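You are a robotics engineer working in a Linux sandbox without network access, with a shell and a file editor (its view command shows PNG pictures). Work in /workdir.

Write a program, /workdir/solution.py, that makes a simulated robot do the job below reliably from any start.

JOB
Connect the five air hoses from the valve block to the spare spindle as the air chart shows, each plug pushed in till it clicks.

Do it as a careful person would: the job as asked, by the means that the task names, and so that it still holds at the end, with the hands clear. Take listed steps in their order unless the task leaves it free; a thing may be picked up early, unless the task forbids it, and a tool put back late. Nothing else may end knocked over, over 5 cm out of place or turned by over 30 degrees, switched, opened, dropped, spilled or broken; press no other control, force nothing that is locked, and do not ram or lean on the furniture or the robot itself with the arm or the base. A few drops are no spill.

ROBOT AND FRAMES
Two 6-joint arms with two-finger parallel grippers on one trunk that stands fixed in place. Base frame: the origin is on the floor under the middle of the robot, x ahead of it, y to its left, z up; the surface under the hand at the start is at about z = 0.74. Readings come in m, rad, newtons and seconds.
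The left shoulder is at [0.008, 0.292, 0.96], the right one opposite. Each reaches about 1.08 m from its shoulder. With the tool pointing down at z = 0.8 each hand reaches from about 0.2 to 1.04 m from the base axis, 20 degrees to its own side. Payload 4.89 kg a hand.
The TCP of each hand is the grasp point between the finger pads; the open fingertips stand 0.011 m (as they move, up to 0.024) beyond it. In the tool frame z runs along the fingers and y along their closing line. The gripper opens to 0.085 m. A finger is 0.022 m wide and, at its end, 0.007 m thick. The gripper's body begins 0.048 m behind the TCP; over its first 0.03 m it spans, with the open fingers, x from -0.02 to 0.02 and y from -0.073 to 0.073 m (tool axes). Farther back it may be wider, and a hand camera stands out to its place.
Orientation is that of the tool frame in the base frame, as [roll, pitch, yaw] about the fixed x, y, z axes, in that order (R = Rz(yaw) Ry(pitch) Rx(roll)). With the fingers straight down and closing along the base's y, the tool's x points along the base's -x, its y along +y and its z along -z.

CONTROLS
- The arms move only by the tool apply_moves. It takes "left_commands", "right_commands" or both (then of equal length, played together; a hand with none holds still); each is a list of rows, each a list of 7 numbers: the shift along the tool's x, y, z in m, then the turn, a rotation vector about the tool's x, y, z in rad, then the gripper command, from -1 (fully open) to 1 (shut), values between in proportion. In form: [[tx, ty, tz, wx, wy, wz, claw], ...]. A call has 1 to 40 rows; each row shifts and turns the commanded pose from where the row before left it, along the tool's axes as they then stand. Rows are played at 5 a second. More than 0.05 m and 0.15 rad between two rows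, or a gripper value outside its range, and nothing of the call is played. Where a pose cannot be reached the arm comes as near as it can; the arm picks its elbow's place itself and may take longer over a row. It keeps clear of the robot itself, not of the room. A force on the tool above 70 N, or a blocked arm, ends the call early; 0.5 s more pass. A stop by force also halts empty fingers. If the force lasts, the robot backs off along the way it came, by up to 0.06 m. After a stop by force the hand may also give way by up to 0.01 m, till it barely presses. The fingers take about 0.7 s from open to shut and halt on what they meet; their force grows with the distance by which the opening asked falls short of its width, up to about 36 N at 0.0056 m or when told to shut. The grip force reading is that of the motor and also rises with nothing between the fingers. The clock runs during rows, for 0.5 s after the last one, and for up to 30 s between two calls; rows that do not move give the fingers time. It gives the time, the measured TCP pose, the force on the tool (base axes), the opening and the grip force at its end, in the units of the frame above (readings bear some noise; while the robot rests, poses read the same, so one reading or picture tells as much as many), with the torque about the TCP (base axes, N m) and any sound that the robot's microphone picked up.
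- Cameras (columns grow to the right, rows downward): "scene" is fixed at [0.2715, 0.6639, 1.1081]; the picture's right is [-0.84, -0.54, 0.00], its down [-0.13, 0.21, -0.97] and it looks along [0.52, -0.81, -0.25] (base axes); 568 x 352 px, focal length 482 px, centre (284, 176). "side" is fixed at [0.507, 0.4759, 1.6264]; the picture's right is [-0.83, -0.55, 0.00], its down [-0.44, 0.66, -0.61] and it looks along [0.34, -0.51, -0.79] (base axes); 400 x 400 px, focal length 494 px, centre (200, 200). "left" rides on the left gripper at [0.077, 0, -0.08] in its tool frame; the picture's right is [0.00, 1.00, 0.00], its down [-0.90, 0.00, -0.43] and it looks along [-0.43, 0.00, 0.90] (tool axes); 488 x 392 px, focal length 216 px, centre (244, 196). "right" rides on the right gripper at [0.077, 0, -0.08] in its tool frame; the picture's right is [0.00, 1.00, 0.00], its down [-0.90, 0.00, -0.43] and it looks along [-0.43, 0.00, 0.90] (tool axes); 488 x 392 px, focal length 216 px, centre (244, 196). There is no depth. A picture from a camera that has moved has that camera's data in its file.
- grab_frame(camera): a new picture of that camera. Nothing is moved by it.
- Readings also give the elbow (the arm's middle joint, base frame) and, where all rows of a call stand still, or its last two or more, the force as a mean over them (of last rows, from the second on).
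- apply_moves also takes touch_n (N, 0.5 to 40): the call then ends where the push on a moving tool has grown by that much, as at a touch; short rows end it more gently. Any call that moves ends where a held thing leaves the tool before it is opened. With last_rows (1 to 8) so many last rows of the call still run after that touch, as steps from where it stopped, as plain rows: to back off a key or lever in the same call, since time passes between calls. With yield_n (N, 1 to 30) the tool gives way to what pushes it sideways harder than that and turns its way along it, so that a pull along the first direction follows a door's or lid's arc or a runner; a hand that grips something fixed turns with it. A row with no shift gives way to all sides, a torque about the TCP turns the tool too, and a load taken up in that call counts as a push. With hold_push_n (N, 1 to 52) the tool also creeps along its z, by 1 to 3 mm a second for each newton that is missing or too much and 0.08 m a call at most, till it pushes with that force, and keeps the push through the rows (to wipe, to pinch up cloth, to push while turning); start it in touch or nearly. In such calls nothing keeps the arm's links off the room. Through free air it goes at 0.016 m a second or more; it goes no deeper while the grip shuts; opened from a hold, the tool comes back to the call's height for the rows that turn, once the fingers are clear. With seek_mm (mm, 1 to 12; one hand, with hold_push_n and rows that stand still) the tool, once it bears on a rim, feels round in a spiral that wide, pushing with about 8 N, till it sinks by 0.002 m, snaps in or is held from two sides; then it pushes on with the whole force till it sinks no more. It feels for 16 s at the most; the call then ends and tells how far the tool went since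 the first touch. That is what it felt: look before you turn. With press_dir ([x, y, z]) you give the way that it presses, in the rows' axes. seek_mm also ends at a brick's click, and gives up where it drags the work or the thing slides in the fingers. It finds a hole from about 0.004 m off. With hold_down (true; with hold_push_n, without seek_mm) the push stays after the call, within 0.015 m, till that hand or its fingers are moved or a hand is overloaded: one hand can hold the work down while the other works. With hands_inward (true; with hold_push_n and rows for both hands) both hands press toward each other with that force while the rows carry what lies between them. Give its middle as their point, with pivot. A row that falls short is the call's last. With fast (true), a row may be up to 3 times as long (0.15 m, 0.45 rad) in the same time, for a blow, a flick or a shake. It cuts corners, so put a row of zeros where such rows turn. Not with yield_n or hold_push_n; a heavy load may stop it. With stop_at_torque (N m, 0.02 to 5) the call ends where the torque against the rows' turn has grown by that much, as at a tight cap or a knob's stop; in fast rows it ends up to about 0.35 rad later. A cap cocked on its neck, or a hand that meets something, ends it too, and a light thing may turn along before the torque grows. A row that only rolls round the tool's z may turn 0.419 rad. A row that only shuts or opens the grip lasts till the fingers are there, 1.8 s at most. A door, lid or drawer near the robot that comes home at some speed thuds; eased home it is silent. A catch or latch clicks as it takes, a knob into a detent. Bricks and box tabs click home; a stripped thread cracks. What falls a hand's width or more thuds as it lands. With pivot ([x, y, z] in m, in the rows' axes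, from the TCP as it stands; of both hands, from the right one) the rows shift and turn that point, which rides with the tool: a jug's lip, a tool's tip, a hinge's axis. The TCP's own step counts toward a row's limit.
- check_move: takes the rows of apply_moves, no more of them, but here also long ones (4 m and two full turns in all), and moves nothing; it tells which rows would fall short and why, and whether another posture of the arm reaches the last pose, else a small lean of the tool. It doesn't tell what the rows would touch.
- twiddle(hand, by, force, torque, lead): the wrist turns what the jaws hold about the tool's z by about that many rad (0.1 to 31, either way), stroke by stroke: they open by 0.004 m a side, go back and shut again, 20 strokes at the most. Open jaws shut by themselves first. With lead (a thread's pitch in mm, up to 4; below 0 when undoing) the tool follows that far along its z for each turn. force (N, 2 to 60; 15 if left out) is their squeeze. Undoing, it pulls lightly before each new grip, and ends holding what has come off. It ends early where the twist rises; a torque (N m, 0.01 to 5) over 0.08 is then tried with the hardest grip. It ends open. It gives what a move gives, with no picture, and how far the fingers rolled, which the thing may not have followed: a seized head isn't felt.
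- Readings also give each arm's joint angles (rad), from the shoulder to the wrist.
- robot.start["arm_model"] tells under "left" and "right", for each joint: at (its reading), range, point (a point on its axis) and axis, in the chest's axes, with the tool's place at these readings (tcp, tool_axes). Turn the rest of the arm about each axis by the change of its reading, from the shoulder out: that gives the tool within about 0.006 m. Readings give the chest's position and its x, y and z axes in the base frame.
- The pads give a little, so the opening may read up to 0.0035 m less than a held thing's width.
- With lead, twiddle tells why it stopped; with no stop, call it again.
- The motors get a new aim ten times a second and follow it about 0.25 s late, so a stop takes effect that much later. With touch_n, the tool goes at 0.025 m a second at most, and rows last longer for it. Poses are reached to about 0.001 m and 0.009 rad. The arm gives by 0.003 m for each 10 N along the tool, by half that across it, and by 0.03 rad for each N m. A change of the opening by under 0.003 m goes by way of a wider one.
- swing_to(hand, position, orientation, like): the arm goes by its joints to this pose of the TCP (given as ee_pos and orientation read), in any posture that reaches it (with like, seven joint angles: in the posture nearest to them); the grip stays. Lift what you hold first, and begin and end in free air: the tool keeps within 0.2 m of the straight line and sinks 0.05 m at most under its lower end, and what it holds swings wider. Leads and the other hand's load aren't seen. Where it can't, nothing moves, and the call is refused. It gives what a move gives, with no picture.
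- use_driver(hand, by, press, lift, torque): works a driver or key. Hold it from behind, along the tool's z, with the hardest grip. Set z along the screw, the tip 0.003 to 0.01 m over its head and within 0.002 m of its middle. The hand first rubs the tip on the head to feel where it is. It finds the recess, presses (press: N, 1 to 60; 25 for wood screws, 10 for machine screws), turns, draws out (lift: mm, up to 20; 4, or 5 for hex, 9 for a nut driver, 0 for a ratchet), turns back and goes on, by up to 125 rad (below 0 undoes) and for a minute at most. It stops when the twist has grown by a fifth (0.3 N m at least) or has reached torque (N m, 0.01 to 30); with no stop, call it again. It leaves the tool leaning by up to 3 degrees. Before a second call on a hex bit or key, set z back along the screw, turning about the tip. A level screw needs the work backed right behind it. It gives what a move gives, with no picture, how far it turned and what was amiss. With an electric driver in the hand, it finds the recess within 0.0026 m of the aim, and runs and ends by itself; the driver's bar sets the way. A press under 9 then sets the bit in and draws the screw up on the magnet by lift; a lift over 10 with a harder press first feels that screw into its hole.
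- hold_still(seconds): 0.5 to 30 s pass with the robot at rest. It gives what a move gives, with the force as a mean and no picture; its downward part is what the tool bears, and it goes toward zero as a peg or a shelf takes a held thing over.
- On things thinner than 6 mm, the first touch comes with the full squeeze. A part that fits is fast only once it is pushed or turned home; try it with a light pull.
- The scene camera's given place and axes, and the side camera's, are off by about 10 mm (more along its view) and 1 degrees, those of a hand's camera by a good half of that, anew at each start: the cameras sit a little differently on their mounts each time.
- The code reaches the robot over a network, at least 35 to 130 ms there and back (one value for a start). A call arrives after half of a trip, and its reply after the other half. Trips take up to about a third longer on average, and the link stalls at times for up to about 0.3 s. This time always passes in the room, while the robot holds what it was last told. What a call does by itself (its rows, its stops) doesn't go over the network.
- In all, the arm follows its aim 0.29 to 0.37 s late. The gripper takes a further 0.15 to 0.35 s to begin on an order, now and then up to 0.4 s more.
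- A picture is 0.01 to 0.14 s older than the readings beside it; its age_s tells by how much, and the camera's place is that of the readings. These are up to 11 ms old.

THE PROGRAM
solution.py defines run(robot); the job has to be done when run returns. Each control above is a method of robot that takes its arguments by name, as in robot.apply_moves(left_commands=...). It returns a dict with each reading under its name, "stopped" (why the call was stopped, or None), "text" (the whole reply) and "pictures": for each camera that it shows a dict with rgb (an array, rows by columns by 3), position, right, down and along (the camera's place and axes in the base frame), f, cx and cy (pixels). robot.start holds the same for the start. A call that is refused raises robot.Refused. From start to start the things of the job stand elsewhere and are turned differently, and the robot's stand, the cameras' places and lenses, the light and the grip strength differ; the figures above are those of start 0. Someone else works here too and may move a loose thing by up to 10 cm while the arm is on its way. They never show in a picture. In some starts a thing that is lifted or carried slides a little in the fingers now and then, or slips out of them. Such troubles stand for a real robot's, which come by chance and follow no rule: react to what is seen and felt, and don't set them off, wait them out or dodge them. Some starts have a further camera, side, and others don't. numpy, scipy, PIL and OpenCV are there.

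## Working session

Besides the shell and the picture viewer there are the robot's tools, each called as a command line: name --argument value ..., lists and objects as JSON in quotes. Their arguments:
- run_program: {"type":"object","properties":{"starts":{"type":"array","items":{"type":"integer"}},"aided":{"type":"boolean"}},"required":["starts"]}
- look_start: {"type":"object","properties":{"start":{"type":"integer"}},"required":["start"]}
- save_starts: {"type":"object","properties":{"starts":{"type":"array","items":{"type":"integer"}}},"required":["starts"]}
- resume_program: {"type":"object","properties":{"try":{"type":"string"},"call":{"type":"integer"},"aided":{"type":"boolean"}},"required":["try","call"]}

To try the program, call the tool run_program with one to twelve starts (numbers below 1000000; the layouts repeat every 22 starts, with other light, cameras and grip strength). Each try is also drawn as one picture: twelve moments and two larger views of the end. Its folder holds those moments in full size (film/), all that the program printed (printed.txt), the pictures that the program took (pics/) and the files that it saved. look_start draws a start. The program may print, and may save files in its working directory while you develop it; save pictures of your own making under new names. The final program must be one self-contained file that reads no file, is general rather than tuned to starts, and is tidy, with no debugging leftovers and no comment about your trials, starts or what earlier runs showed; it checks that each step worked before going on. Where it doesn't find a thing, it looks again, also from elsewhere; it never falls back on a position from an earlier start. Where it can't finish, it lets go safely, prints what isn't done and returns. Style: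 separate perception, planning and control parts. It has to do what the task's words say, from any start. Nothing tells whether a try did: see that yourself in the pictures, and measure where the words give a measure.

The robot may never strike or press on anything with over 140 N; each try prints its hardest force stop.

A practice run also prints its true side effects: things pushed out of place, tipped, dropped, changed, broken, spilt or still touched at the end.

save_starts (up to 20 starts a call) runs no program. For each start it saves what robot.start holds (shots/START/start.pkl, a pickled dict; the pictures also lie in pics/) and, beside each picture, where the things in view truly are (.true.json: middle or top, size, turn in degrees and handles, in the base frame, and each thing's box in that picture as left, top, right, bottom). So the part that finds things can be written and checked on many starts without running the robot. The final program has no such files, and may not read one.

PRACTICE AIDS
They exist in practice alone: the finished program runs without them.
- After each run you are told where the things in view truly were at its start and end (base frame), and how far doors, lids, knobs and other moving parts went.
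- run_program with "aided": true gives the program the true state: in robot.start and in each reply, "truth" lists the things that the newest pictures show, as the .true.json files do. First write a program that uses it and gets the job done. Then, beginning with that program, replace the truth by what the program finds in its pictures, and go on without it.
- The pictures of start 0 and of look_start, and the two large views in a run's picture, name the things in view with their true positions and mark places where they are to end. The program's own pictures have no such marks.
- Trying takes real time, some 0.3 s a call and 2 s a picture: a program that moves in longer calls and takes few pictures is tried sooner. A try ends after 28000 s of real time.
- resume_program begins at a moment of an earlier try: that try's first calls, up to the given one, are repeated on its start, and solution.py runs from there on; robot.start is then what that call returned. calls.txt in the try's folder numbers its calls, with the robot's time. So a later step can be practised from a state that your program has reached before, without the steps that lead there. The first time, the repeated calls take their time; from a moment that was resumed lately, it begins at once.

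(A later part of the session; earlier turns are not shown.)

```bash
cd /workdir && cp -r src src_v9 && ls && wc -l src/*.py && ls runs | tail -30
```

```text
build.sh
pics
runs
shots
solution.py
solution_final_v8.py
solution_v6_debug.py
src
src_v2
src_v4
src_v5
src_v6
src_v7
src_v8
src_v9
start0
tools
v
  149 src/a_base.py
   79 src/b2_chart.py
  182 src/b3_plugs.py
  179 src/b_percep.py
  245 src/c_plan.py
  171 src/d_control.py
   24 src/e_collect.py
  359 src/e_job.py
   41 src/z_debug.py
   51 src/z_fault.py
 1480 total
023_start106
023_start128
023_start150
023_start18
023_start3318
023_start40
024_start172
024_start194
024_start216
024_start238
024_start260
024_start282
024_start304
024_start326
024_start348
024_start370
024_start392
024_start414
025_start436
025_start458
025_start480
025_start502
025_start524
025_start546
025_start568
025_start590
025_start612
025_start634
025_start656
025_start678
```

```bash
cd /workdir && cat src/a_base.py src/c_plan.py
```

```text
"""Connect five air hoses from the valve block to the spare spindle as the air chart shows.

The hand cameras find both rows of ports (which also calibrates their mounts) and read the chart.
Then one plug at a time is found, freed if it is hemmed in, gripped by its sleeve and pushed into
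its port till it clicks. At the end all plugs are looked over.
"""
from collections import Counter, defaultdict
from contextlib import contextmanager
from dataclasses import dataclass, replace
from functools import cached_property, lru_cache
from itertools import permutations, product

import cv2
import numpy as np
from scipy import fft, ndimage
from scipy.optimize import least_squares
from scipy.spatial.transform import Rotation

# Sizes of the parts, in metres.
TABLE_Z = 0.74
PORT_PITCH, PORT_HEIGHT, PORT_LENGTH = 0.054, 0.042, 0.0145
PORT_RADIUS, BORE_RADIUS = 0.0105, 0.0046
BLOCK_HALF_WIDTH, BLOCK_HEIGHT, BLOCK_DEPTH, FLANGE = 0.14, 0.081, 0.12, 0.022
LABEL_HEIGHT = 0.0675
SLEEVE_RADIUS, SLEEVE_HALF = 0.008, 0.013
STEM_RADIUS, STEM_LENGTH, STEM_END = 0.0037, 0.0155, 0.0285
FERRULE_RADIUS, FERRULE_END = 0.005, -0.0245
HOSE_RADIUS, HOSE_LENGTH = 0.003, 0.59
BENCH_FRONT, BENCH_SIDE = 0.29, 0.43  # from a block's middle port to the bench's edges
GRIP_SETBACK = 0.0035  # behind the sleeve's middle, so that the pads stay off the port
MAX_OPENING, FINGER_HALF_WIDTH, FINGER_THICKNESS, FINGER_END = 0.085, 0.011, 0.008, 0.0242
ARM_STIFFNESS = 4000.0  # N/m
SAFE_PULL = 6.0  # N; a hose pulled this hard leaves seated plugs in their ports

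# Hues in degrees, once a picture is balanced so that the table is grey. Brass counts as yellow.
HUES = {"red": -1.0, "orange": 19.0, "yellow": 47.0, "green": 143.0, "blue": 224.0}
SIDE = {"left": 1.0, "right": -1.0}
OTHER = {"left": "right", "right": "left"}
UP = np.array([0.0, 0.0, 1.0])
STILL = [0.0] * 6


class Failure(Exception):
    """A step that could not be done."""


# ======================================================================================
# Geometry
# ======================================================================================

def turn(axis, angle):
    return Rotation.from_euler(axis, angle).as_matrix()


def wrap(angle):
    return (angle + np.pi) % (2 * np.pi) - np.pi


def box_distance(points, low, high):
    outside = np.maximum(low - points, points - high)
    return np.linalg.norm(np.maximum(outside, 0), axis=-1) + np.minimum(outside.max(axis=-1), 0)


def tool_axes(heading=0.0, pitch=0.0, roll=0.0, spin=0.0):
    """Fingers down and camera facing `heading`; `pitch` swings the fingers ahead, `roll` to the left."""
    return turn("z", heading) @ turn("x", roll) @ turn("y", -pitch) @ turn("z", spin) @ np.diag([-1.0, 1.0, -1.0])


@dataclass
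class Pose:
    p: np.ndarray
    R: np.ndarray

    @staticmethod
    def level(position, heading):
        return Pose(np.array(position, float), turn("z", heading))

    @property
    def heading(self):
        return np.arctan2(self.R[1, 0], self.R[0, 0])

    def __matmul__(self, other):
        return Pose(self.p + self.R @ other.p, self.R @ other.R)

    def inverse(self):
        return Pose(-self.R.T @ self.p, self.R.T)

    def at(self, points):
        """Points given in this frame, in the parent frame."""
        return self.p + np.asarray(points, float) @ self.R.T

    def local(self, points):
        """Points given in the parent frame, in this frame."""
        return (np.asarray(points, float) - self.p) @ self.R

    def shifted(self, shift):
        return Pose(self.p + shift, self.R)

    def withdrawn(self, distance):
        """A tool's pose drawn back along its fingers."""
        return self.shifted(-distance * self.R[:, 2])


@dataclass
class Block:
    """A row of five ports. Its frame lies in the middle port's mouth, x pointing into it."""
    frame: Pose

    def port(self, index):
        """Ports count from the left, seen from the front."""
        return Pose(self.frame.at([0, (2 - index) * PORT_PITCH, 0]), self.frame.R)

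    @property
    def mouths(self):
        return np.array([self.port(i).p for i in range(5)])

    @property
    def table_z(self):
        return self.frame.p[2] - PORT_HEIGHT

    def from_edge(self, points):
        """How far inside the bench's front edge points lie."""
        return self.frame.local(points)[..., 0] + BENCH_FRONT

    @property
    def outlines(self):
        """The corners of boxes around the body, its foot and each port."""
        def box(x0, y, half_width, z0, z1):
            return self.frame.at(list(product((x0, BLOCK_DEPTH), (y - half_width, y + half_width), (z0, z1))))

        foot, rim = -PORT_HEIGHT, PORT_RADIUS + 0.001
        return [box(PORT_LENGTH - 0.002, 0, BLOCK_HALF_WIDTH + 0.002, foot, foot + BLOCK_HEIGHT),
                box(PORT_LENGTH - 0.002, 0, BLOCK_HALF_WIDTH + FLANGE + 0.002, foot, foot + 0.008),
                *(box(-0.001, place * PORT_PITCH, rim, -rim, rim) for place in range(-2, 3))]

    def distance(self, points):
        """How far points lie from the block, its flanges, its ports and what stands on it."""
        q = self.frame.local(points) + [0, 0, PORT_HEIGHT]

        def box(front, half_width, top, bottom=-1):
            return box_distance(q, [front, -half_width, bottom], [1, half_width, top])

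        return np.min([box(PORT_LENGTH, BLOCK_HALF_WIDTH, BLOCK_HEIGHT),
                       box(PORT_LENGTH, BLOCK_HALF_WIDTH + FLANGE, 0.012),
                       box(0.04, BLOCK_HALF_WIDTH + FLANGE, 0.115),
                       box(0, 2 * PORT_PITCH + PORT_RADIUS, PORT_HEIGHT + PORT_RADIUS, PORT_HEIGHT - PORT_RADIUS)],
                      axis=0)


# ======================================================================================
# Planning
# ======================================================================================

class Reach:
    """The kinematics of one arm, from the robot's own model of it."""

    def __init__(self, model, chest):
        self.home, self.limits = np.array(model["at"]), np.array(model["range"])
        self.points, self.axes = chest.at(model["point"]), np.array(model["axis"]) @ chest.R.T
        tool_turn = Rotation.from_matrix(np.array(model["tool_axes"]).T)
        self.tool = chest @ Pose(np.array(model["tcp"]), tool_turn.as_matrix())

    def forward(self, angles):
        """The tool's pose and each joint's place and axis."""
        link, points, axes = Pose(np.zeros(3), np.eye(3)), [], []
        for point, axis, change in zip(self.points, self.axes, angles - self.home):
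            points.append(link.at(point))
            axes.append(link.R @ axis)
            R = cv2.Rodrigues(axis * change)[0]
            link = link @ Pose(point - R @ point, R)
        return link @ self.tool, np.array(points), np.array(axes)

    def joint_places(self, tool):
        """Where the joints stand with the tool at this pose; None if the arm can't get there with ease."""
        angles = self.home.copy()
        angles[-1] += (tool_heading(tool) - tool_heading(self.tool)) * self.axes[-1, 2]
        for _ in range(25):
            pose, points, axes = self.forward(angles)
            error = np.r_[tool.p - pose.p, Rotation.from_matrix(tool.R @ pose.R.T).as_rotvec()]
            if np.abs(error).max() < 1e-3:
                room = np.minimum(angles - self.limits[:, 0], self.limits[:, 1] - angles)
                return points if (room >= [0.1, 0.1, -1, 0.42, 0.1, 0.1, 0.2]).all() else None
            jacobian = np.hstack([np.cross(axes, pose.p - points), axes]).T
            change = jacobian.T @ np.linalg.solve(jacobian @ jacobian.T + 1e-4 * np.eye(6), error)
            angles += change * min(1, 0.5 / np.abs(change).max())
        return None


def tool_heading(tool):
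    return np.arctan2(-tool.R[1, 0], -tool.R[0, 0])


def gripper_outline(opening):
    """Points on the outside of the gripper and its camera, in the tool frame."""
    half = opening / 2
    heights = np.arange(0, 0.12, 0.006)
    wide = np.interp(heights, [0, 0.02, 0.037, 0.051, 0.087], [*(half + np.array([0.008, 0.013, 0.015, 0.031])), 0.062])
    thick = np.interp(heights, [0.04, 0.05, 0.1, 0.11], [FINGER_HALF_WIDTH, 0.02, 0.02, 0.04])
    fingers = [[a * x, b * y, FINGER_END - height] for height, x, y in zip(heights, thick, wide)
               for a, b in product((-1, 0, 1), repeat=2)]
    return np.array(fingers + list(product((0.06, 0.11), (-0.03, 0, 0.03), (-0.065, -0.11))))


@dataclass
class Hold:
    """A place on a plug or hose where it could be gripped; the hand would face along the frame's x."""
    frame: Pose
    radius: float
    cost: float
    for_insertion: bool = False

    @property
    def on_plug(self):
        return self.radius > HOSE_RADIUS

    @property
    def height(self):
        return SLEEVE_RADIUS if self.on_plug else HOSE_RADIUS


@dataclass
class Grasp:
    """A tool pose with the fingertips down at the table: either side of a hold or, shut, behind it as a rake."""
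    hand: str
    hold: Hold
    tool: Pose
    opening: float
    cost: float
    insertion_pitch: float = None  # given if the plug can go into its port as it's then held

    @property
    def above(self):
        return self.tool.withdrawn(0.11)


@dataclass
class Insertion:
    """A plug in the fingers and the port that it goes into. Depths are those of its tip in the port."""
    port: Pose
    held: Pose

    def tool_at(self, depth):
        return self.port @ Pose.level([depth - STEM_END, 0, 0], 0) @ self.held.inverse()

    def depth(self, tool):
        return self.port.local((tool @ self.held).at([STEM_END, 0, 0]))[0]


def holds_on(plug, hose, block):
    """The holds on a plug, if it is in sight, and along its hose, as far as they lie on the bench."""
    places = [(frame, HOSE_RADIUS, 0.05 + 0.004 * index) for index, frame in enumerate(hose) if index % 3 == 2]
    if plug.in_sight:
        parts = ((-GRIP_SETBACK, SLEEVE_RADIUS, 0.08 * plug.covered), (-0.029, FERRULE_RADIUS, 0.045),
                 (0.029, STEM_RADIUS, 0.04))
        places += [(plug.pose @ Pose.level([along, 0, 0], 0), radius, cost) for along, radius, cost in parts]
    holds = []
    for (place, radius, cost), about in product(places, (0, np.pi)):
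        hold = Hold(place, radius, cost + 0.003 * about, radius == SLEEVE_RADIUS and not (about or plug.covered))
        hold.frame = Pose.level([*place.p[:2], block.table_z + hold.height], wrap(place.heading + about))
        holds.append(hold)
    return [hold for hold in holds if block.from_edge(hold.frame.p) > 0]


def pinches(hand, ground, hold, insertion_pitches):
    """The ways to grip a hold. Beside a plug, a finger may come down on a hose; opened wide, they take a bundle."""
    leans = (list(product((0, 0.15, 0.3, -0.15), 0.12 * np.arange(-4, 5))) if hold.on_plug
             else [(0, 0), (0.15, 0), (-0.15, 0), (0, 0.1), (0, -0.1)])
    for play, reluctance in ((0.012, 0.0), (0.006, 0.006), (0.034, 0.4)):
        opening = 2 * hold.radius + play
        outer = opening / 2 + FINGER_THICKNESS
        prints = [[[x, side * y, 0] for x in np.linspace(-0.013, 0.013, 14)
                   for y in np.linspace(hold.radius + 0.0035, outer + 0.002, 7)] for side in (-1, 1)]
        clutter, tall = (ground.sample(layer, hold.frame.at(prints)).mean(axis=1).max()
                         for layer in (ground.cluttered, ground.tall))
        if clutter > 0.03 and not hold.on_plug:
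            continue
        crowding = (clutter > 0.03) * (0.04 + 0.08 * clutter) + (tall > 0.03) * (0.09 + 0.6 * tall)
        for pitch, roll in leans:
            axes = tool_axes(hold.frame.heading, pitch, roll)
            raised = outer * abs(np.sin(roll)) + FINGER_HALF_WIDTH * abs(np.sin(pitch))
            if raised < hold.height + (0.001 if hold.radius == SLEEVE_RADIUS else -0.001):
                tool = Pose(hold.frame.p + ((hold.height - raised) / -axes[2, 2] - FINGER_END) * axes[:, 2], axes)
                fit = hold.for_insertion and raised < 0.004 and pitch in insertion_pitches
                cost = hold.cost + crowding + reluctance + 0.1 * raised / hold.height + (0 if fit else 0.08)
                yield Grasp(hand, hold, tool, opening, cost, pitch if fit else None)


def rakes(hand, hold):
    """The ways to slant the shut fingers in behind a hose that lies across the robot's front."""
    beyond = hold.frame.R[:, 1] * np.sign(hold.frame.R[0, 1])
    if not hold.on_plug and beyond[0] > 0.75:
        for lean, behind in product((0.35, 0.55, 0.75), (0.008, 0.005)):
            axes = tool_axes(hold.frame.heading, roll=lean * np.sign(hold.frame.R[0, 1]))
            corner = hold.frame.p + behind * beyond - HOSE_RADIUS * UP
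            tips = corner + FINGER_THICKNESS * (np.cos(lean) * beyond + np.sin(lean) * UP)
            yield Grasp(hand, hold, Pose(tips, axes).withdrawn(FINGER_END), 0.0,
                        0.23 + 0.5 * hold.cost + 0.02 * lean - 5 * behind)


def would_bury(plug, other, port, inward):
    """Whether a plug's hose, on the way to its port, would sweep another plug along and come to hang over it.

    `inward` is the sign of the side on which the hose leaves the port for the other block.
    """
    ahead, beside = plug.pose.local(other.pose.p)[:2]
    return -0.12 < ahead < 0.01 and 0 < inward * beside < 0.06 and inward * port.local(other.pose.p)[1] > -0.08


class Planner:
    """Chooses grasps, leans and resting places that the arms can reach without touching anything."""

    def __init__(self, start, blocks):
        chest = Pose(np.array(start["chest position"]), np.array(start["chest axes"]).T)
        self.reach = {hand: Reach(start["arm_model"][hand], chest) for hand in SIDE}
        self.blocks, self.taken_ports = list(blocks), []
        self.wall = min(block.frame.p[1] for block in self.blocks) - BENCH_SIDE - 0.015

    def reaches(self, hand, tool):
        if tool.at(gripper_outline(0.03))[:, 1].min() < self.wall + 0.02:
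            return False
        joints = self.reach[hand].joint_places(tool)
        return joints is not None and joints[3:, 1].min() > self.wall + 0.08

    def clearance(self, tool, opening):
        """How far the gripper stays from the blocks and from the plugs and hoses that stand out of them."""
        outline = tool.at(gripper_outline(opening))
        plugs = [box_distance(port.local(outline), [-0.07, -SLEEVE_RADIUS, -0.012], [0, SLEEVE_RADIUS, SLEEVE_RADIUS])
                 for port in self.taken_ports]
        return np.min([block.distance(outline) for block in self.blocks] + plugs)

    def viewpoint(self, hand, camera, point, distance):
        """The pose from which the hand sees a point most nearly from above."""
        tools = [camera.tool_to_see(point, tool_axes(pitch=pitch), distance, 0.25) for pitch in (-0.1, 0.1, 0.3, 0.5)]
        return next((tool for tool in tools if self.reaches(hand, tool)), tools[-1])

    def insertions(self, hand, port):
        """For each pitch of the hand that gets to the port, the insertion with the least roll about its axis."""
        found = {}
        for pitch, roll in product((0, 0.15, 0.3), -SIDE[hand] * np.array([0, 0.15, 0.3, 0.45])):
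            axes = tool_axes(pitch=pitch)
            held = Pose(axes.T @ [GRIP_SETBACK, 0, 0] + [0, 0, FINGER_END - 0.007], axes.T)
            insertion = Insertion(Pose(port.p, port.R @ turn("x", roll)), held)
            if pitch not in found and self.reaches(hand, insertion.tool_at(STEM_LENGTH + 0.008).shifted(0.02 * UP)):
                found[pitch] = insertion
        return found

    def best_grasp(self, hand, ground, holds, insertion_pitches, margin, tried=()):
        """The most promising grasp that can be reached, shunning the places `tried` in vain; or None."""
        def cost(grasp):
            return grasp.cost + 0.1 * sum(np.linalg.norm(grasp.hold.frame.p - place) < 0.015 for place in tried)

        grasps = []
        for hold in holds:
            grasps += pinches(hand, ground, hold, insertion_pitches)
            if any(block.distance(hold.frame.p) < 0.045 for block in self.blocks):
                grasps += rakes(hand, hold)
        return next((grasp for grasp in sorted(grasps, key=cost)
                     if self.clearance(grasp.tool, grasp.opening) > margin and self.reaches(hand, grasp.above)), None)

    def resting_pose(self, hand, ground, colour, plug, grasp, block, anchor):
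        """Where to set the tool down so that the plug it carries lies free for `hand` in front of the block.

        `anchor` is where the hose's other end is fast, if it is.
        """
        others = ground.cluttered - ground.layers[colour] > 0.4
        room = ndimage.distance_transform_edt(~others & (ground.seen > 0.5)) * ground.step
        in_plug = plug.inverse() @ grasp.tool
        spots = block.frame.at(list(product(np.arange(-0.17, -0.075, 0.01), np.arange(-0.3, 0.305, 0.01), [0])))
        spots[:, 2] = plug.p[2]
        spots = spots[np.linalg.norm(spots - plug.p, axis=1) > 0.02]
        if anchor is not None:
            spots = spots[np.linalg.norm(spots - anchor, axis=1) < max(np.linalg.norm(plug.p - anchor), 0.5) + 0.01]
        near = np.linalg.norm(in_plug.p) < 0.08
        headings = np.clip(plug.heading, -1.9, 1.9) + np.linspace(-0.6, 0.6, 5) if near else [plug.heading]
        ahead = plug.local(spots)[:, 0]  # a hose follows only when pulled, so a plug held from afar has to trail
        pushing = np.maximum(-ahead if near else 2 * (ahead + 0.05), 0)
        options = []
        for heading in headings:
            way = turn("z", heading)[:, 0]
            free = np.min([ground.sample(room, spots + along * way) + extra
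                           for along, extra in ((-0.045, 0.02), (-0.02, 0.005), (0, 0), (0.02, 0.008))], axis=0)
            costs = (np.linalg.norm(spots - plug.p, axis=1) + pushing + 0.05 * abs(heading - plug.heading)
                     + 12 * np.maximum(0.04 - free, 0))
            options += [(cost, spot, heading) for cost, spot in zip(costs, spots)]
        for _, spot, heading in sorted(options, key=lambda option: option[0])[:900:3]:
            tool = Pose.level(spot, heading) @ in_plug
            if (block.from_edge(tool.p) > 0.04 and self.clearance(tool, grasp.opening) > 0.005
                    and abs(tool_heading(tool) - tool_heading(grasp.tool)) < 3
                    and self.reaches(grasp.hand, tool.withdrawn(0.06))
                    and self.reaches(hand, Pose(spot + 0.14 * UP, tool_axes(heading, 0.15)))):
                return tool
        return grasp.tool
```

```bash
cd /workdir && cat src/d_control.py src/e_job.py
```

```text
# ======================================================================================
# Control
# ======================================================================================

class Arms:
    """Moves the two hands and takes their pictures."""

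    def __init__(self, robot):
        self.robot, self.state = robot, robot.start
        self.claw = {hand: 1 - 2 * min(self.opening(hand) / MAX_OPENING, 1.0) for hand in SIDE}
        self.cameras = {hand: Camera(robot.start["pictures"][hand], self.pose(hand)) for hand in SIDE}
        self.clicks = 0

    def pose(self, hand):
        return Pose(np.array(self.state[hand + "_ee_pos"]),
                    Rotation.from_euler("xyz", self.state[hand + "_orientation"]).as_matrix())

    def opening(self, hand):
        return self.state[hand + "_width"]

    def look(self, hand):
        picture = self.robot.grab_frame(camera=hand)["pictures"][hand]
        return View(picture["rgb"], self.pose(hand), self.cameras[hand])

    def set_opening(self, hand, width):
        """The fingers go to this opening with the next move."""
        self.claw[hand] = float(np.clip(1 - 2 * width / MAX_OPENING, -1, 1))

    def grip(self, hand, width):
        self.set_opening(hand, width)
        self.play({hand: [STILL]})

    def travel(self, hand, *path, **options):
        self.travel_both({hand: path}, **options)

    def travel_both(self, paths, step=0.045, settle=0):
        """Go through the poses on straight lines, in free air."""
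        rows = {hand: self._rows(self.pose(hand), path, step) for hand, path in paths.items()}
        count = max(len(steps) for steps in rows.values()) + settle
        if not self.play({hand: steps + [STILL] * (count - len(steps)) for hand, steps in rows.items()}):
            raise Failure("a move was cut short")
        if any(np.linalg.norm(self.pose(hand).p - path[-1].p) > 0.015 for hand, path in paths.items()):
            raise Failure("a pose was not reached")

    def probe(self, hand, *path, force, step=0.003):
        """Go slowly through the poses; True if something stopped the hand on the way."""
        return not self.play({hand: self._rows(self.pose(hand), path, step)}, touch_n=force)

    def play(self, rows, **options):
        """False if the rows were stopped."""
        for first in range(0, max(len(steps) for steps in rows.values()), 40):
            commands = {hand + "_commands": [row + [self.claw[hand]] for row in steps[first:first + 40]]
                        for hand, steps in rows.items()}
            try:
                self.state = self.robot.apply_moves(**commands, **options)
            except self.robot.Refused as refusal:
                raise Failure(f"a move was refused ({refusal})") from refusal
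            self.clicks += any(line.startswith("heard") and ("snap" in line or "click" in line)
                               for line in self.state["text"].splitlines())
            if self.state["stopped"]:
                return False
        return True

    @staticmethod
    def _rows(pose, path, step):
        """A path cut into shifts and turns along the tool's own axes."""
        rows = []
        for goal in path:
            shift, rotation = goal.p - pose.p, Rotation.from_matrix(pose.R.T @ goal.R).as_rotvec()
            count = int(max(np.linalg.norm(shift) / step, np.linalg.norm(rotation) / 0.14)) + 1
            for i in range(count):
                axes = pose.R @ Rotation.from_rotvec(rotation * i / count).as_matrix()
                rows.append((np.r_[axes.T @ shift, rotation] / count).tolist())
            pose = goal
        return rows


class Hand:
    """The skills of one hand with plugs."""

    def __init__(self, arms, name):
        self.arms, self.name = arms, name

    @property
    def pose(self):
        return self.arms.pose(self.name)

    @property
    def opening(self):
        return self.arms.opening(self.name)

    def touch_down(self, grasp):
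        """Go in along the fingers till they touch, and ease off; returns how far they stayed above the table."""
        arms, tool = self.arms, grasp.tool
        arms.set_opening(self.name, grasp.opening)
        arms.travel(self.name, tool.withdrawn(0.055), step=0.02, settle=2)
        arms.probe(self.name, tool.withdrawn(-0.004), force=4, step=0.005)
        short = self.pose.p[2] - tool.p[2]
        print("  short", round(short, 4))  # DEBUG
        if short > grasp.hold.height + 0.004:
            raise Failure("the fingers came down on something")
        arms.travel(self.name, tool.shifted((short + 0.0007) * UP))
        return short

    def close_on(self, grasp):
        """Grip a hold; once more a little higher, if a hose was pinched along with a sleeve."""
        short = self.touch_down(grasp)
        self.arms.grip(self.name, 0)
        if grasp.hold.for_insertion and self.opening > 2 * SLEEVE_RADIUS + 0.0008 and short < 0.004:
            self.arms.grip(self.name, grasp.opening)
            self.arms.travel(self.name, grasp.tool.shifted(0.005 * UP), settle=1)
            self.arms.grip(self.name, 0)
        if self.opening < 0.002:
            raise Failure("the fingers shut on nothing")

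    def rake(self, grasp):
        """Draw a hose out from under the ports with the shut fingers."""
        self.touch_down(grasp)
        self.arms.probe(self.name, self.pose.shifted([-0.045, 0, 0]), force=8, step=0.005)
        self.arms.travel(self.name, self.pose.shifted([0.003, 0, 0.03]), step=0.01)

    def holds_sleeve(self):
        return abs(self.opening - 2 * SLEEVE_RADIUS + 0.0004) < 0.0015

    def carry(self, *path):
        """Take a plug through the poses, ready to stop if its hose is caught."""
        stopped = self.arms.probe(self.name, *path, force=SAFE_PULL, step=0.02)
        if not self.holds_sleeve():
            raise Failure("the plug has slipped")
        if stopped:
            raise Failure("the hose is caught")

    def let_go(self):
        """Open a little and draw the fingers up and away."""
        self.arms.grip(self.name, self.opening + 0.01 if self.arms.claw[self.name] == 1 else self.opening)
        clear = self.pose.withdrawn(0.07)
        self.arms.travel(self.name, clear, clear.shifted([-0.04, 0, max(TABLE_Z + 0.16 - clear.p[2], 0)]), step=0.015)

    def set_down(self, tool):
        """Bring what is held low over the table to this pose of the tool, lower it and let go."""
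        raised = self.pose.withdrawn(tool.p[2] + 0.04 - self.pose.p[2])
        self.arms.probe(self.name, raised, tool.shifted((raised.p[2] - tool.p[2]) * UP), force=SAFE_PULL, step=0.01)
        if self.opening > 0.002:
            lowered = self.pose.shifted((tool.p[2] + 0.002 - self.pose.p[2]) * UP)
            self.arms.probe(self.name, lowered, force=4, step=0.006)
        self.let_go()

    def push_home(self, insertion):
        """Push the held plug into the port, feeling for the bore and rocking it if need be; True if it clicks."""
        arms, way, clicks = self.arms, insertion.port.R[:, 0], self.arms.clicks
        pressing = dict(hold_push_n=25, press_dir=insertion.held.R[:, 0].tolist())

        def loose():
            print("  depth", round(insertion.depth(self.pose), 4), arms.clicks != clicks, insertion.port.local((self.pose @ insertion.held).at([STEM_END, 0, 0])))  # DEBUG
            return arms.clicks == clicks and self.holds_sleeve()

        arms.probe(self.name, insertion.tool_at(STEM_LENGTH + 0.006), force=6)
        if loose() and insertion.depth(self.pose) > 0.006:
            arms.probe(self.name, self.pose.shifted(0.018 * way), force=24, step=0.002)
        if loose() and insertion.depth(self.pose) > -0.008:
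            arms.play({self.name: [STILL] * 5}, seek_mm=7, **pressing)
        if loose() and insertion.depth(self.pose) > 0.002:
            rocking = [[0.0, 0.0, 0.0, 0.0, tilt, 0.0] for tilt in [0] * 2 + [0.03] * 4 + [-0.03] * 8 + [0.03] * 4]
            arms.play({self.name: rocking}, pivot=insertion.held.at([STEM_END - 0.005, 0, 0]).tolist(), **pressing)
        loose()  # DEBUG
        load = np.dot(arms.state[self.name + "_wrist_force"], way)
        if load < -8:
            arms.travel(self.name, self.pose.shifted(load / ARM_STIFFNESS * way))
        return arms.clicks > clicks


# ======================================================================================
# The job
# ======================================================================================

PORT_VIEWS = [dict(pitch=0.85), dict(pitch=0.55, spin=0.8), dict(pitch=0.4, roll=0.35),
              dict(pitch=0.4, roll=-0.35), dict(pitch=0.55, spin=-0.8)]
HELD_SHIFT = 0.0025  # how far a plug may have slid in the fingers
SEATED_GAP = 0.003  # how far a seated plug may seem to stand out of its port
EDGE_MARGIN = 0.06  # loose plugs nearer than this to the bench's edge are moved inward
ATTEMPTS = 12  # for each plug, between two inspections


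@contextmanager
def may_fail():
    """A step whose failure is told, and then made good by the steps after it."""
    try:
        yield
    except Failure as failure:
        print(f"Trying again: {failure}.")


class Job:
    """The order of the work. A plug is known by the name of its block and its colour."""

    def __init__(self, robot):
        self.arms = Arms(robot)
        self.blocks, self.hands, self.chart, self.planner = {}, {}, None, None
        self.connected = set()
        self.offered = set()  # plugs that were brought to their port and may be in it
        self.tried = defaultdict(list)  # for each plug, the places where a grip was tried
        self.secured = Counter()  # how often each hose was moved away from the edge

    # ---------------------------------------------------------------- survey

    def find_blocks(self):
        """Place both blocks roughly, and give each to the hand on its side."""
        arms, views = self.arms, []
        for x, y, z in ((0.76, 0.0, 1.0), (0.68, 0.06, 1.06), (0.72, -0.04, 1.1)):
            for hand in SIDE:
                arms.set_opening(hand, MAX_OPENING)
            arms.travel_both({hand: [Pose(np.array([x, y + 0.22 * SIDE[hand] - 0.04, z]), tool_axes(pitch=0.3))]
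                              for hand in SIDE})
            for hand in SIDE:
                view = arms.look(hand)
                view.camera.table_colour = table_colour(view, Pose.level([0.76, view.eye.p[1], TABLE_Z], 0), (0.1, 0.2))
                views.append(view)
            found = find_blocks(views)
            if min(score for score, _ in found.values()) > 0.25:
                self.blocks = {name: block for name, (_, block) in found.items()}
                self.hands = dict(zip(sorted(found, key=lambda name: -self.blocks[name].frame.p[1]), SIDE))
                return
        raise Failure("the valve block and the spindle were not found")

    def measure_ports(self):
        """Fit both blocks and cameras; returns the lettering above the ports."""
        arms, views, labels, trusted = self.arms, {name: [] for name in self.blocks}, {}, {}
        for distance, above_axis in ((0.2, 0.2), (0.23, 0.1), (0.18, 0.3)):
            for lean in PORT_VIEWS:
                paths = {}
                for name, hand in self.hands.items():
                    row = self.blocks[name].frame
                    axes = tool_axes(row.heading, **lean)
                    paths[hand] = [arms.cameras[hand].tool_to_see(row.p, axes, distance, above_axis)]
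                arms.travel_both(paths, settle=1)
                for name, hand in self.hands.items():
                    views[name].append(arms.look(hand))
            for name in self.blocks:
                self.blocks[name], trusted[name] = calibrate(views[name], self.blocks[name])
                labels[name] = port_labels(views[name][-len(PORT_VIEWS)], self.blocks[name])
            if all(trusted.values()):
                return labels
        raise Failure("the ports could not be measured")

    def read_chart(self, labels):
        """Learn which port of each block takes which colour."""
        middle = np.mean([block.frame.p for block in self.blocks.values()], axis=0)
        for hand, shift in product(("right", "left"), ([0.03, 0, 0.25], [-0.04, 0.06, 0.25], [-0.04, -0.07, 0.23])):
            self.go(hand, Pose(middle + shift, tool_axes(pitch=0.95)))
            self.chart = read_chart(self.arms.look(hand), labels)
            if self.chart:
                return
        raise Failure("the air chart could not be read")

    # ---------------------------------------------------------------- getting about and looking

    def park_pose(self, hand):
        block = next(self.blocks[name] for name in self.hands if self.hands[name] == hand)
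        return Pose(block.frame.at([-0.27, 0.17 * SIDE[hand], 0.27]), tool_axes())

    def park(self, hand):
        if np.linalg.norm(self.arms.pose(hand).p - self.park_pose(hand).p) > 0.02:
            self.arms.travel(hand, self.park_pose(hand))

    def go(self, hand, pose):
        """Bring one empty hand to a pose in free air, and the other out of its way."""
        self.park(OTHER[hand])
        self.arms.travel(hand, pose, settle=1)

    def look_down(self, hand, point, distance):
        self.arms.set_opening(hand, MAX_OPENING)
        self.go(hand, self.planner.viewpoint(hand, self.arms.cameras[hand], point, distance))
        return self.arms.look(hand)

    def ground(self, view, middle, half_size, step, height):
        level = Pose.level([*middle[:2], self.blocks["valve"].table_z + height], 0)
        return Ground(view, self.blocks.values(), level, half_size, step)

    def port(self, name, colour):
        return self.blocks[name].port(self.chart[name][colour])

    def anchor(self, colour):
        """The middle of the hose's plug that is already seated, if one is."""
        return next((self.port(name, colour).at([-SLEEVE_HALF, 0, 0])
                     for name in self.blocks if (name, colour) in self.connected), None)

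    def gaps(self, name, colours):
        """How far each of these plugs stands out of its port; None where it isn't in it."""
        hand, gaps = self.hands[name], dict.fromkeys(colours)
        for aside in (0.0, 0.06):
            view = self.look_down(hand, self.blocks[name].frame.at([-0.06, aside * SIDE[hand], 0]), 0.26)
            for colour in colours:
                shift = sleeve_shift(view, colour, self.port(name, colour) @ Pose.level([-SLEEVE_HALF, 0, 0], 0))
                if shift is not None and shift < 0.005 and (gaps[colour] is None or -shift < gaps[colour]):
                    gaps[colour] = -shift
            print("  gaps", {c: g if g is None else round(g * 1e3, 1) for c, g in gaps.items()})  # DEBUG
            if all(gap is not None and gap < SEATED_GAP for gap in gaps.values()):
                break
        return gaps

    def find_plug(self, name, colour):
        """The hose's loose plug on this block's side, or else where the hose is lost to sight; with the ground."""
        hand, block, anchor = self.hands[name], self.blocks[name], self.anchor(colour)
        midline = np.mean([other.frame.p[1] for other in self.blocks.values()])

        def outward(plug):
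            return SIDE[hand] * (plug.pose.p[1] - midline)

        def is_wanted(plug, view):
            if anchor is None:
                return outward(plug) > 0
            return np.linalg.norm(view.project(plug.pose.p) - view.project(anchor)) > 25

        def promise(plug):
            in_vain = sum(np.linalg.norm(place - plug.pose.p) < 0.045 for place in self.tried[name, colour])
            return plug.score - 0.2 * in_vain * plug.covered, outward(plug)

        found = []
        for ahead, aside, distance in ((-0.15, 0.11, 0.35), (-0.15, -0.06, 0.33), (-0.25, 0.16, 0.3)):
            middle = block.frame.at([ahead, aside * SIDE[hand], -PORT_HEIGHT])
            view = self.look_down(hand, middle, distance)
            ground = self.ground(view, middle, (0.27, 0.38), 0.002, SLEEVE_RADIUS)
            plugs = [refine_plug(view, self.blocks.values(), colour, plug, 0.004) for plug in ground.plugs[colour][:4]]
            print("  cand", [(round(float(q.score), 2), q.pose.p[:2].round(3).tolist(), round(float(q.pose.heading), 2)) for q in plugs])  # DEBUG
            plugs = [plug for plug in plugs if plug.in_sight] + ([] if found else hose_ends(ground, colour))
            found += [(plug, ground) for plug in plugs if is_wanted(plug, view)]
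            if any(not plug.covered for plug, _ in found):
                break
        if not found:
            raise Failure(f"the {colour} hose's loose end was not seen")
        return max(found, key=lambda pair: promise(pair[0]))

    # ---------------------------------------------------------------- one plug

    def choose_grasp(self, name, colour, pitches):
        """A grasp on the plug or its hose, by the other hand if need be; with the plug's pose and the ground."""
        hand, block, tried = self.hands[name], self.blocks[name], self.tried[name, colour]
        plug, ground = self.find_plug(name, colour)
        plug, hose = plug_with_hose(ground, colour, plug)
        holds = holds_on(plug, hose, block)
        rough = (self.planner.best_grasp(hand, ground, holds, pitches, 0.005, tried)
                 or self.planner.best_grasp(OTHER[hand], ground, holds, (), 0.005, tried))
        if not rough:
            tried.append(plug.pose.p)
            raise Failure(f"the {colour} hose can't be gripped as it lies")
        plug, holds, close = self.look_closely(colour, rough, plug, block)
        grasp = self.planner.best_grasp(rough.hand, close, holds, pitches if rough.hand == hand else (), 0.003, tried)
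        tried.append((grasp or rough).hold.frame.p)
        if not grasp:
            raise Failure(f"the {colour} hose does not lie as it seemed to")
        return grasp, plug.pose, ground

    def look_closely(self, colour, grasp, plug, block):
        """Look from just above a grasp; returns the plug, the holds that are really there, and the ground."""
        self.arms.set_opening(grasp.hand, MAX_OPENING)
        self.go(grasp.hand, grasp.above)
        view, hold = self.arms.look(grasp.hand), grasp.hold
        ground = self.ground(view, hold.frame.p, (0.09, 0.09), 0.001, hold.height)
        if not hold.on_plug:
            frame = centre_on_hose(ground, colour, hold.frame)
            return plug, [replace(hold, frame=frame)] if frame else [], ground
        plug = plug_again(view, self.blocks.values(), colour, plug)
        holds = holds_on(plug, [], block) if plug else []
        return plug, [other for other in holds if np.dot(other.frame.R[:, 0], hold.frame.R[:, 0]) > 0], ground

    def bring_to_port(self, hand, colour, insertion):
        """Carry the plug before its port, and check that it has stayed in its place in the fingers."""
        arms, before = self.arms, insertion.tool_at(-0.025)
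        hand.carry(hand.pose.shifted(0.09 * UP))
        hand.carry(before.shifted(0.05 * UP), before, insertion.tool_at(-0.012))
        shift = sleeve_shift(arms.look(hand.name), colour, hand.pose @ insertion.held)
        print("  HELD", insertion.held.p, shift if shift is None else round(shift * 1e3, 1), round(float(np.arcsin(insertion.held.R[2, 0])), 3))  # DEBUG
        if shift is None or abs(shift) > HELD_SHIFT:
            raise Failure(f"the {colour} plug has slid in the fingers")
        arms.travel(hand.name, insertion.tool_at(-0.006), settle=1)

    def from_table(self, name, colour, insertions):
        """Take a plug from the table into its port or, failing that, to a free place. True once it's seated."""
        grasp, plug, ground = self.choose_grasp(name, colour, insertions)
        hand, insertion = Hand(self.arms, grasp.hand), None
        print("  grasp", grasp.hand[0], grasp.tool.p[:2].round(3), grasp.tool.R[:, 2].round(2), "h", round(tool_heading(grasp.tool), 2), "r", grasp.hold.radius, "o", round(grasp.opening * 1e3), "cost", round(grasp.cost, 2), "fit", grasp.insertion_pitch)  # DEBUG
        if grasp.opening == 0:
            hand.rake(grasp)
            return False
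        hand.close_on(grasp)
        if grasp.insertion_pitch is not None and hand.holds_sleeve():
            insertion = insertions[grasp.insertion_pitch]
            insertion.held.p = hand.pose.local(plug.p) * [1, 0, 1]
            with may_fail():
                self.bring_to_port(hand, colour, insertion)
                self.offered.add((name, colour))
                if hand.push_home(insertion):
                    return True
                raise Failure(f"the {colour} plug did not click in")
        from_seat = np.linalg.norm(hand.pose.p - insertion.tool_at(0.012).p) if insertion else np.inf
        if hand.opening > 0.002 and from_seat > 0.012:
            if from_seat < 0.03:
                self.arms.probe(hand.name, hand.pose.shifted(-0.02 * insertion.port.R[:, 0]), force=12, step=0.005)
            rest = self.planner.resting_pose(self.hands[name], ground, colour, plug, grasp, self.blocks[name],
                                             self.anchor(colour))
            print("  resting", rest.p[:2].round(3), round(tool_heading(rest), 2))  # DEBUG
            hand.set_down(rest)
        return False

    def from_port(self, name, colour, gap):
        """Grip a plug that hangs in its port, and push it home. True once it's seated."""
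        hand = Hand(self.arms, self.hands[name])
        insertion = next(iter(self.planner.insertions(hand.name, self.port(name, colour)).values()))
        tool = insertion.tool_at(STEM_LENGTH - gap)
        self.arms.set_opening(hand.name, 2 * SLEEVE_RADIUS + 0.012)
        self.go(hand.name, tool.withdrawn(0.06).shifted([-0.03, 0, 0.04]))
        if self.arms.probe(hand.name, tool.withdrawn(0.035), tool, force=4, step=0.005):
            raise Failure("the fingers came down on something")
        self.arms.grip(hand.name, 0)
        if not hand.holds_sleeve():
            raise Failure(f"the {colour} plug is not in its port")
        self.offered.add((name, colour))
        return hand.push_home(insertion) or gap < SEATED_GAP

    def attempt(self, name, colour):
        """One go at connecting a plug."""
        gap = self.gaps(name, [colour])[colour] if (name, colour) in self.offered else None
        self.offered.discard((name, colour))
        if gap is None:
            seated = self.from_table(name, colour, self.planner.insertions(self.hands[name], self.port(name, colour)))
        else:
            seated = self.from_port(name, colour, gap)
        if seated:
            self.connected.add((name, colour))

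    # ---------------------------------------------------------------- all plugs

    @contextmanager
    def step(self):
        """A piece of work that may fail, and ends with the hands empty and raised."""
        self.planner.taken_ports = [self.port(*plug) for plug in self.connected]
        with may_fail():
            yield
        for hand in SIDE:
            if self.arms.claw[hand] == 1 or self.arms.pose(hand).p[2] < TABLE_Z + 0.1:
                with may_fail():
                    Hand(self.arms, hand).let_go()

    def ends_near_edge(self):
        """The hoses whose loose spindle end lies so near the bench's edge that other hoses could push it off."""
        hand, block = self.hands["spindle"], self.blocks["spindle"]
        self.arms.set_opening(hand, MAX_OPENING)
        self.park(hand)
        middle = block.frame.at([0.04 - BENCH_FRONT, 0.13 * SIDE[hand], 0])
        ground = self.ground(self.arms.look(hand), middle, (0.1, 0.3), 0.002, SLEEVE_RADIUS)
        print("  edge", {c[0]: [(round(float(q.score), 2), round(float(block.from_edge(q.pose.p)), 3)) for q in ground.plugs[c][:1] if q.score > 0.45] for c in HUES})  # DEBUG
        return [colour for colour, plugs in ground.plugs.items() if ("spindle", colour) not in self.connected
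                and any(plug.score > 0.55 and block.from_edge(plug.pose.p) < EDGE_MARGIN for plug in plugs)]

    def secure_ends(self, next_plug):
        """Move loose ends away from the edge, except the one that is connected next."""
        endangered = []
        with self.step():
            endangered = self.ends_near_edge()
        for colour in endangered:
            if ("spindle", colour) != next_plug and self.secured[colour] < 3:
                self.secured[colour] += 1
                print("PLUG secure", colour)  # DEBUG
                with self.step():
                    self.from_table("spindle", colour, insertions={})

    def safe_order(self, name, first, second):
        """Two colours in their order, unless the first one's hose would bury the second one's plug."""
        with self.step():
            plug, ground = self.find_plug(name, first)
            plug, _ = plug_with_hose(ground, first, plug)
            if any(other.score > 0.55 and would_bury(plug, other, self.port(name, first), -SIDE[self.hands[name]])
                   for other in ground.plugs[second]):
                print("PLUG swap", first, second)  # DEBUG
                first, second = second, first
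        return first, second

    def connect_block(self, name):
        """From the inner port outward, so that no hose winds round another; a stubborn plug waits its turn."""
        waiting = sorted((colour for colour in HUES if (name, colour) not in self.connected),
                         key=lambda colour: -SIDE[self.hands[name]] * self.chart[name][colour])
        attempts, failures = Counter(), Counter()
        while waiting:
            if not attempts[waiting[0]]:
                self.secure_ends((name, waiting[0]))
            if len(waiting) > 1 and not attempts[waiting[1]]:
                waiting[:2] = self.safe_order(name, *waiting[:2])
            colour = waiting.pop(0)
            print("PLUG", name, colour, attempts[colour])  # DEBUG
            attempts[colour] += 1
            failures[colour] += 1
            with self.step():
                self.attempt(name, colour)
                failures[colour] = 0
            if (name, colour) not in self.connected and attempts[colour] < ATTEMPTS:
                waiting.insert(failures[colour] // 2 + (attempts[colour] % 4 == 0), colour)

    def inspect(self, name):
        """Look a block's plugs over; those that aren't home have to be done again."""
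        for colour, gap in self.gaps(name, list(HUES)).items():
            if gap is None or gap > SEATED_GAP:
                self.connected.discard((name, colour))
                self.offered.add((name, colour))

    def run(self):
        self.find_blocks()
        labels = self.measure_ports()
        self.planner = Planner(self.arms.robot.start, self.blocks.values())
        self.read_chart(labels)
        for _ in range(3):
            for name in self.blocks:
                self.connect_block(name)
            for name in reversed(self.blocks):
                with self.step():
                    self.inspect(name)
            if len(self.connected) == 2 * len(HUES):
                break
        for hand in SIDE:
            self.park(hand)


def run(robot):
    job = Job(robot)
    try:
        job.run()
    except Failure as failure:
        print(f"Stopped: {failure}.")
    for name, colour in product(("valve", "spindle"), HUES):
        if (name, colour) not in job.connected:
            print(f"Not done: the {colour} hose is not connected to the {name}.")
```

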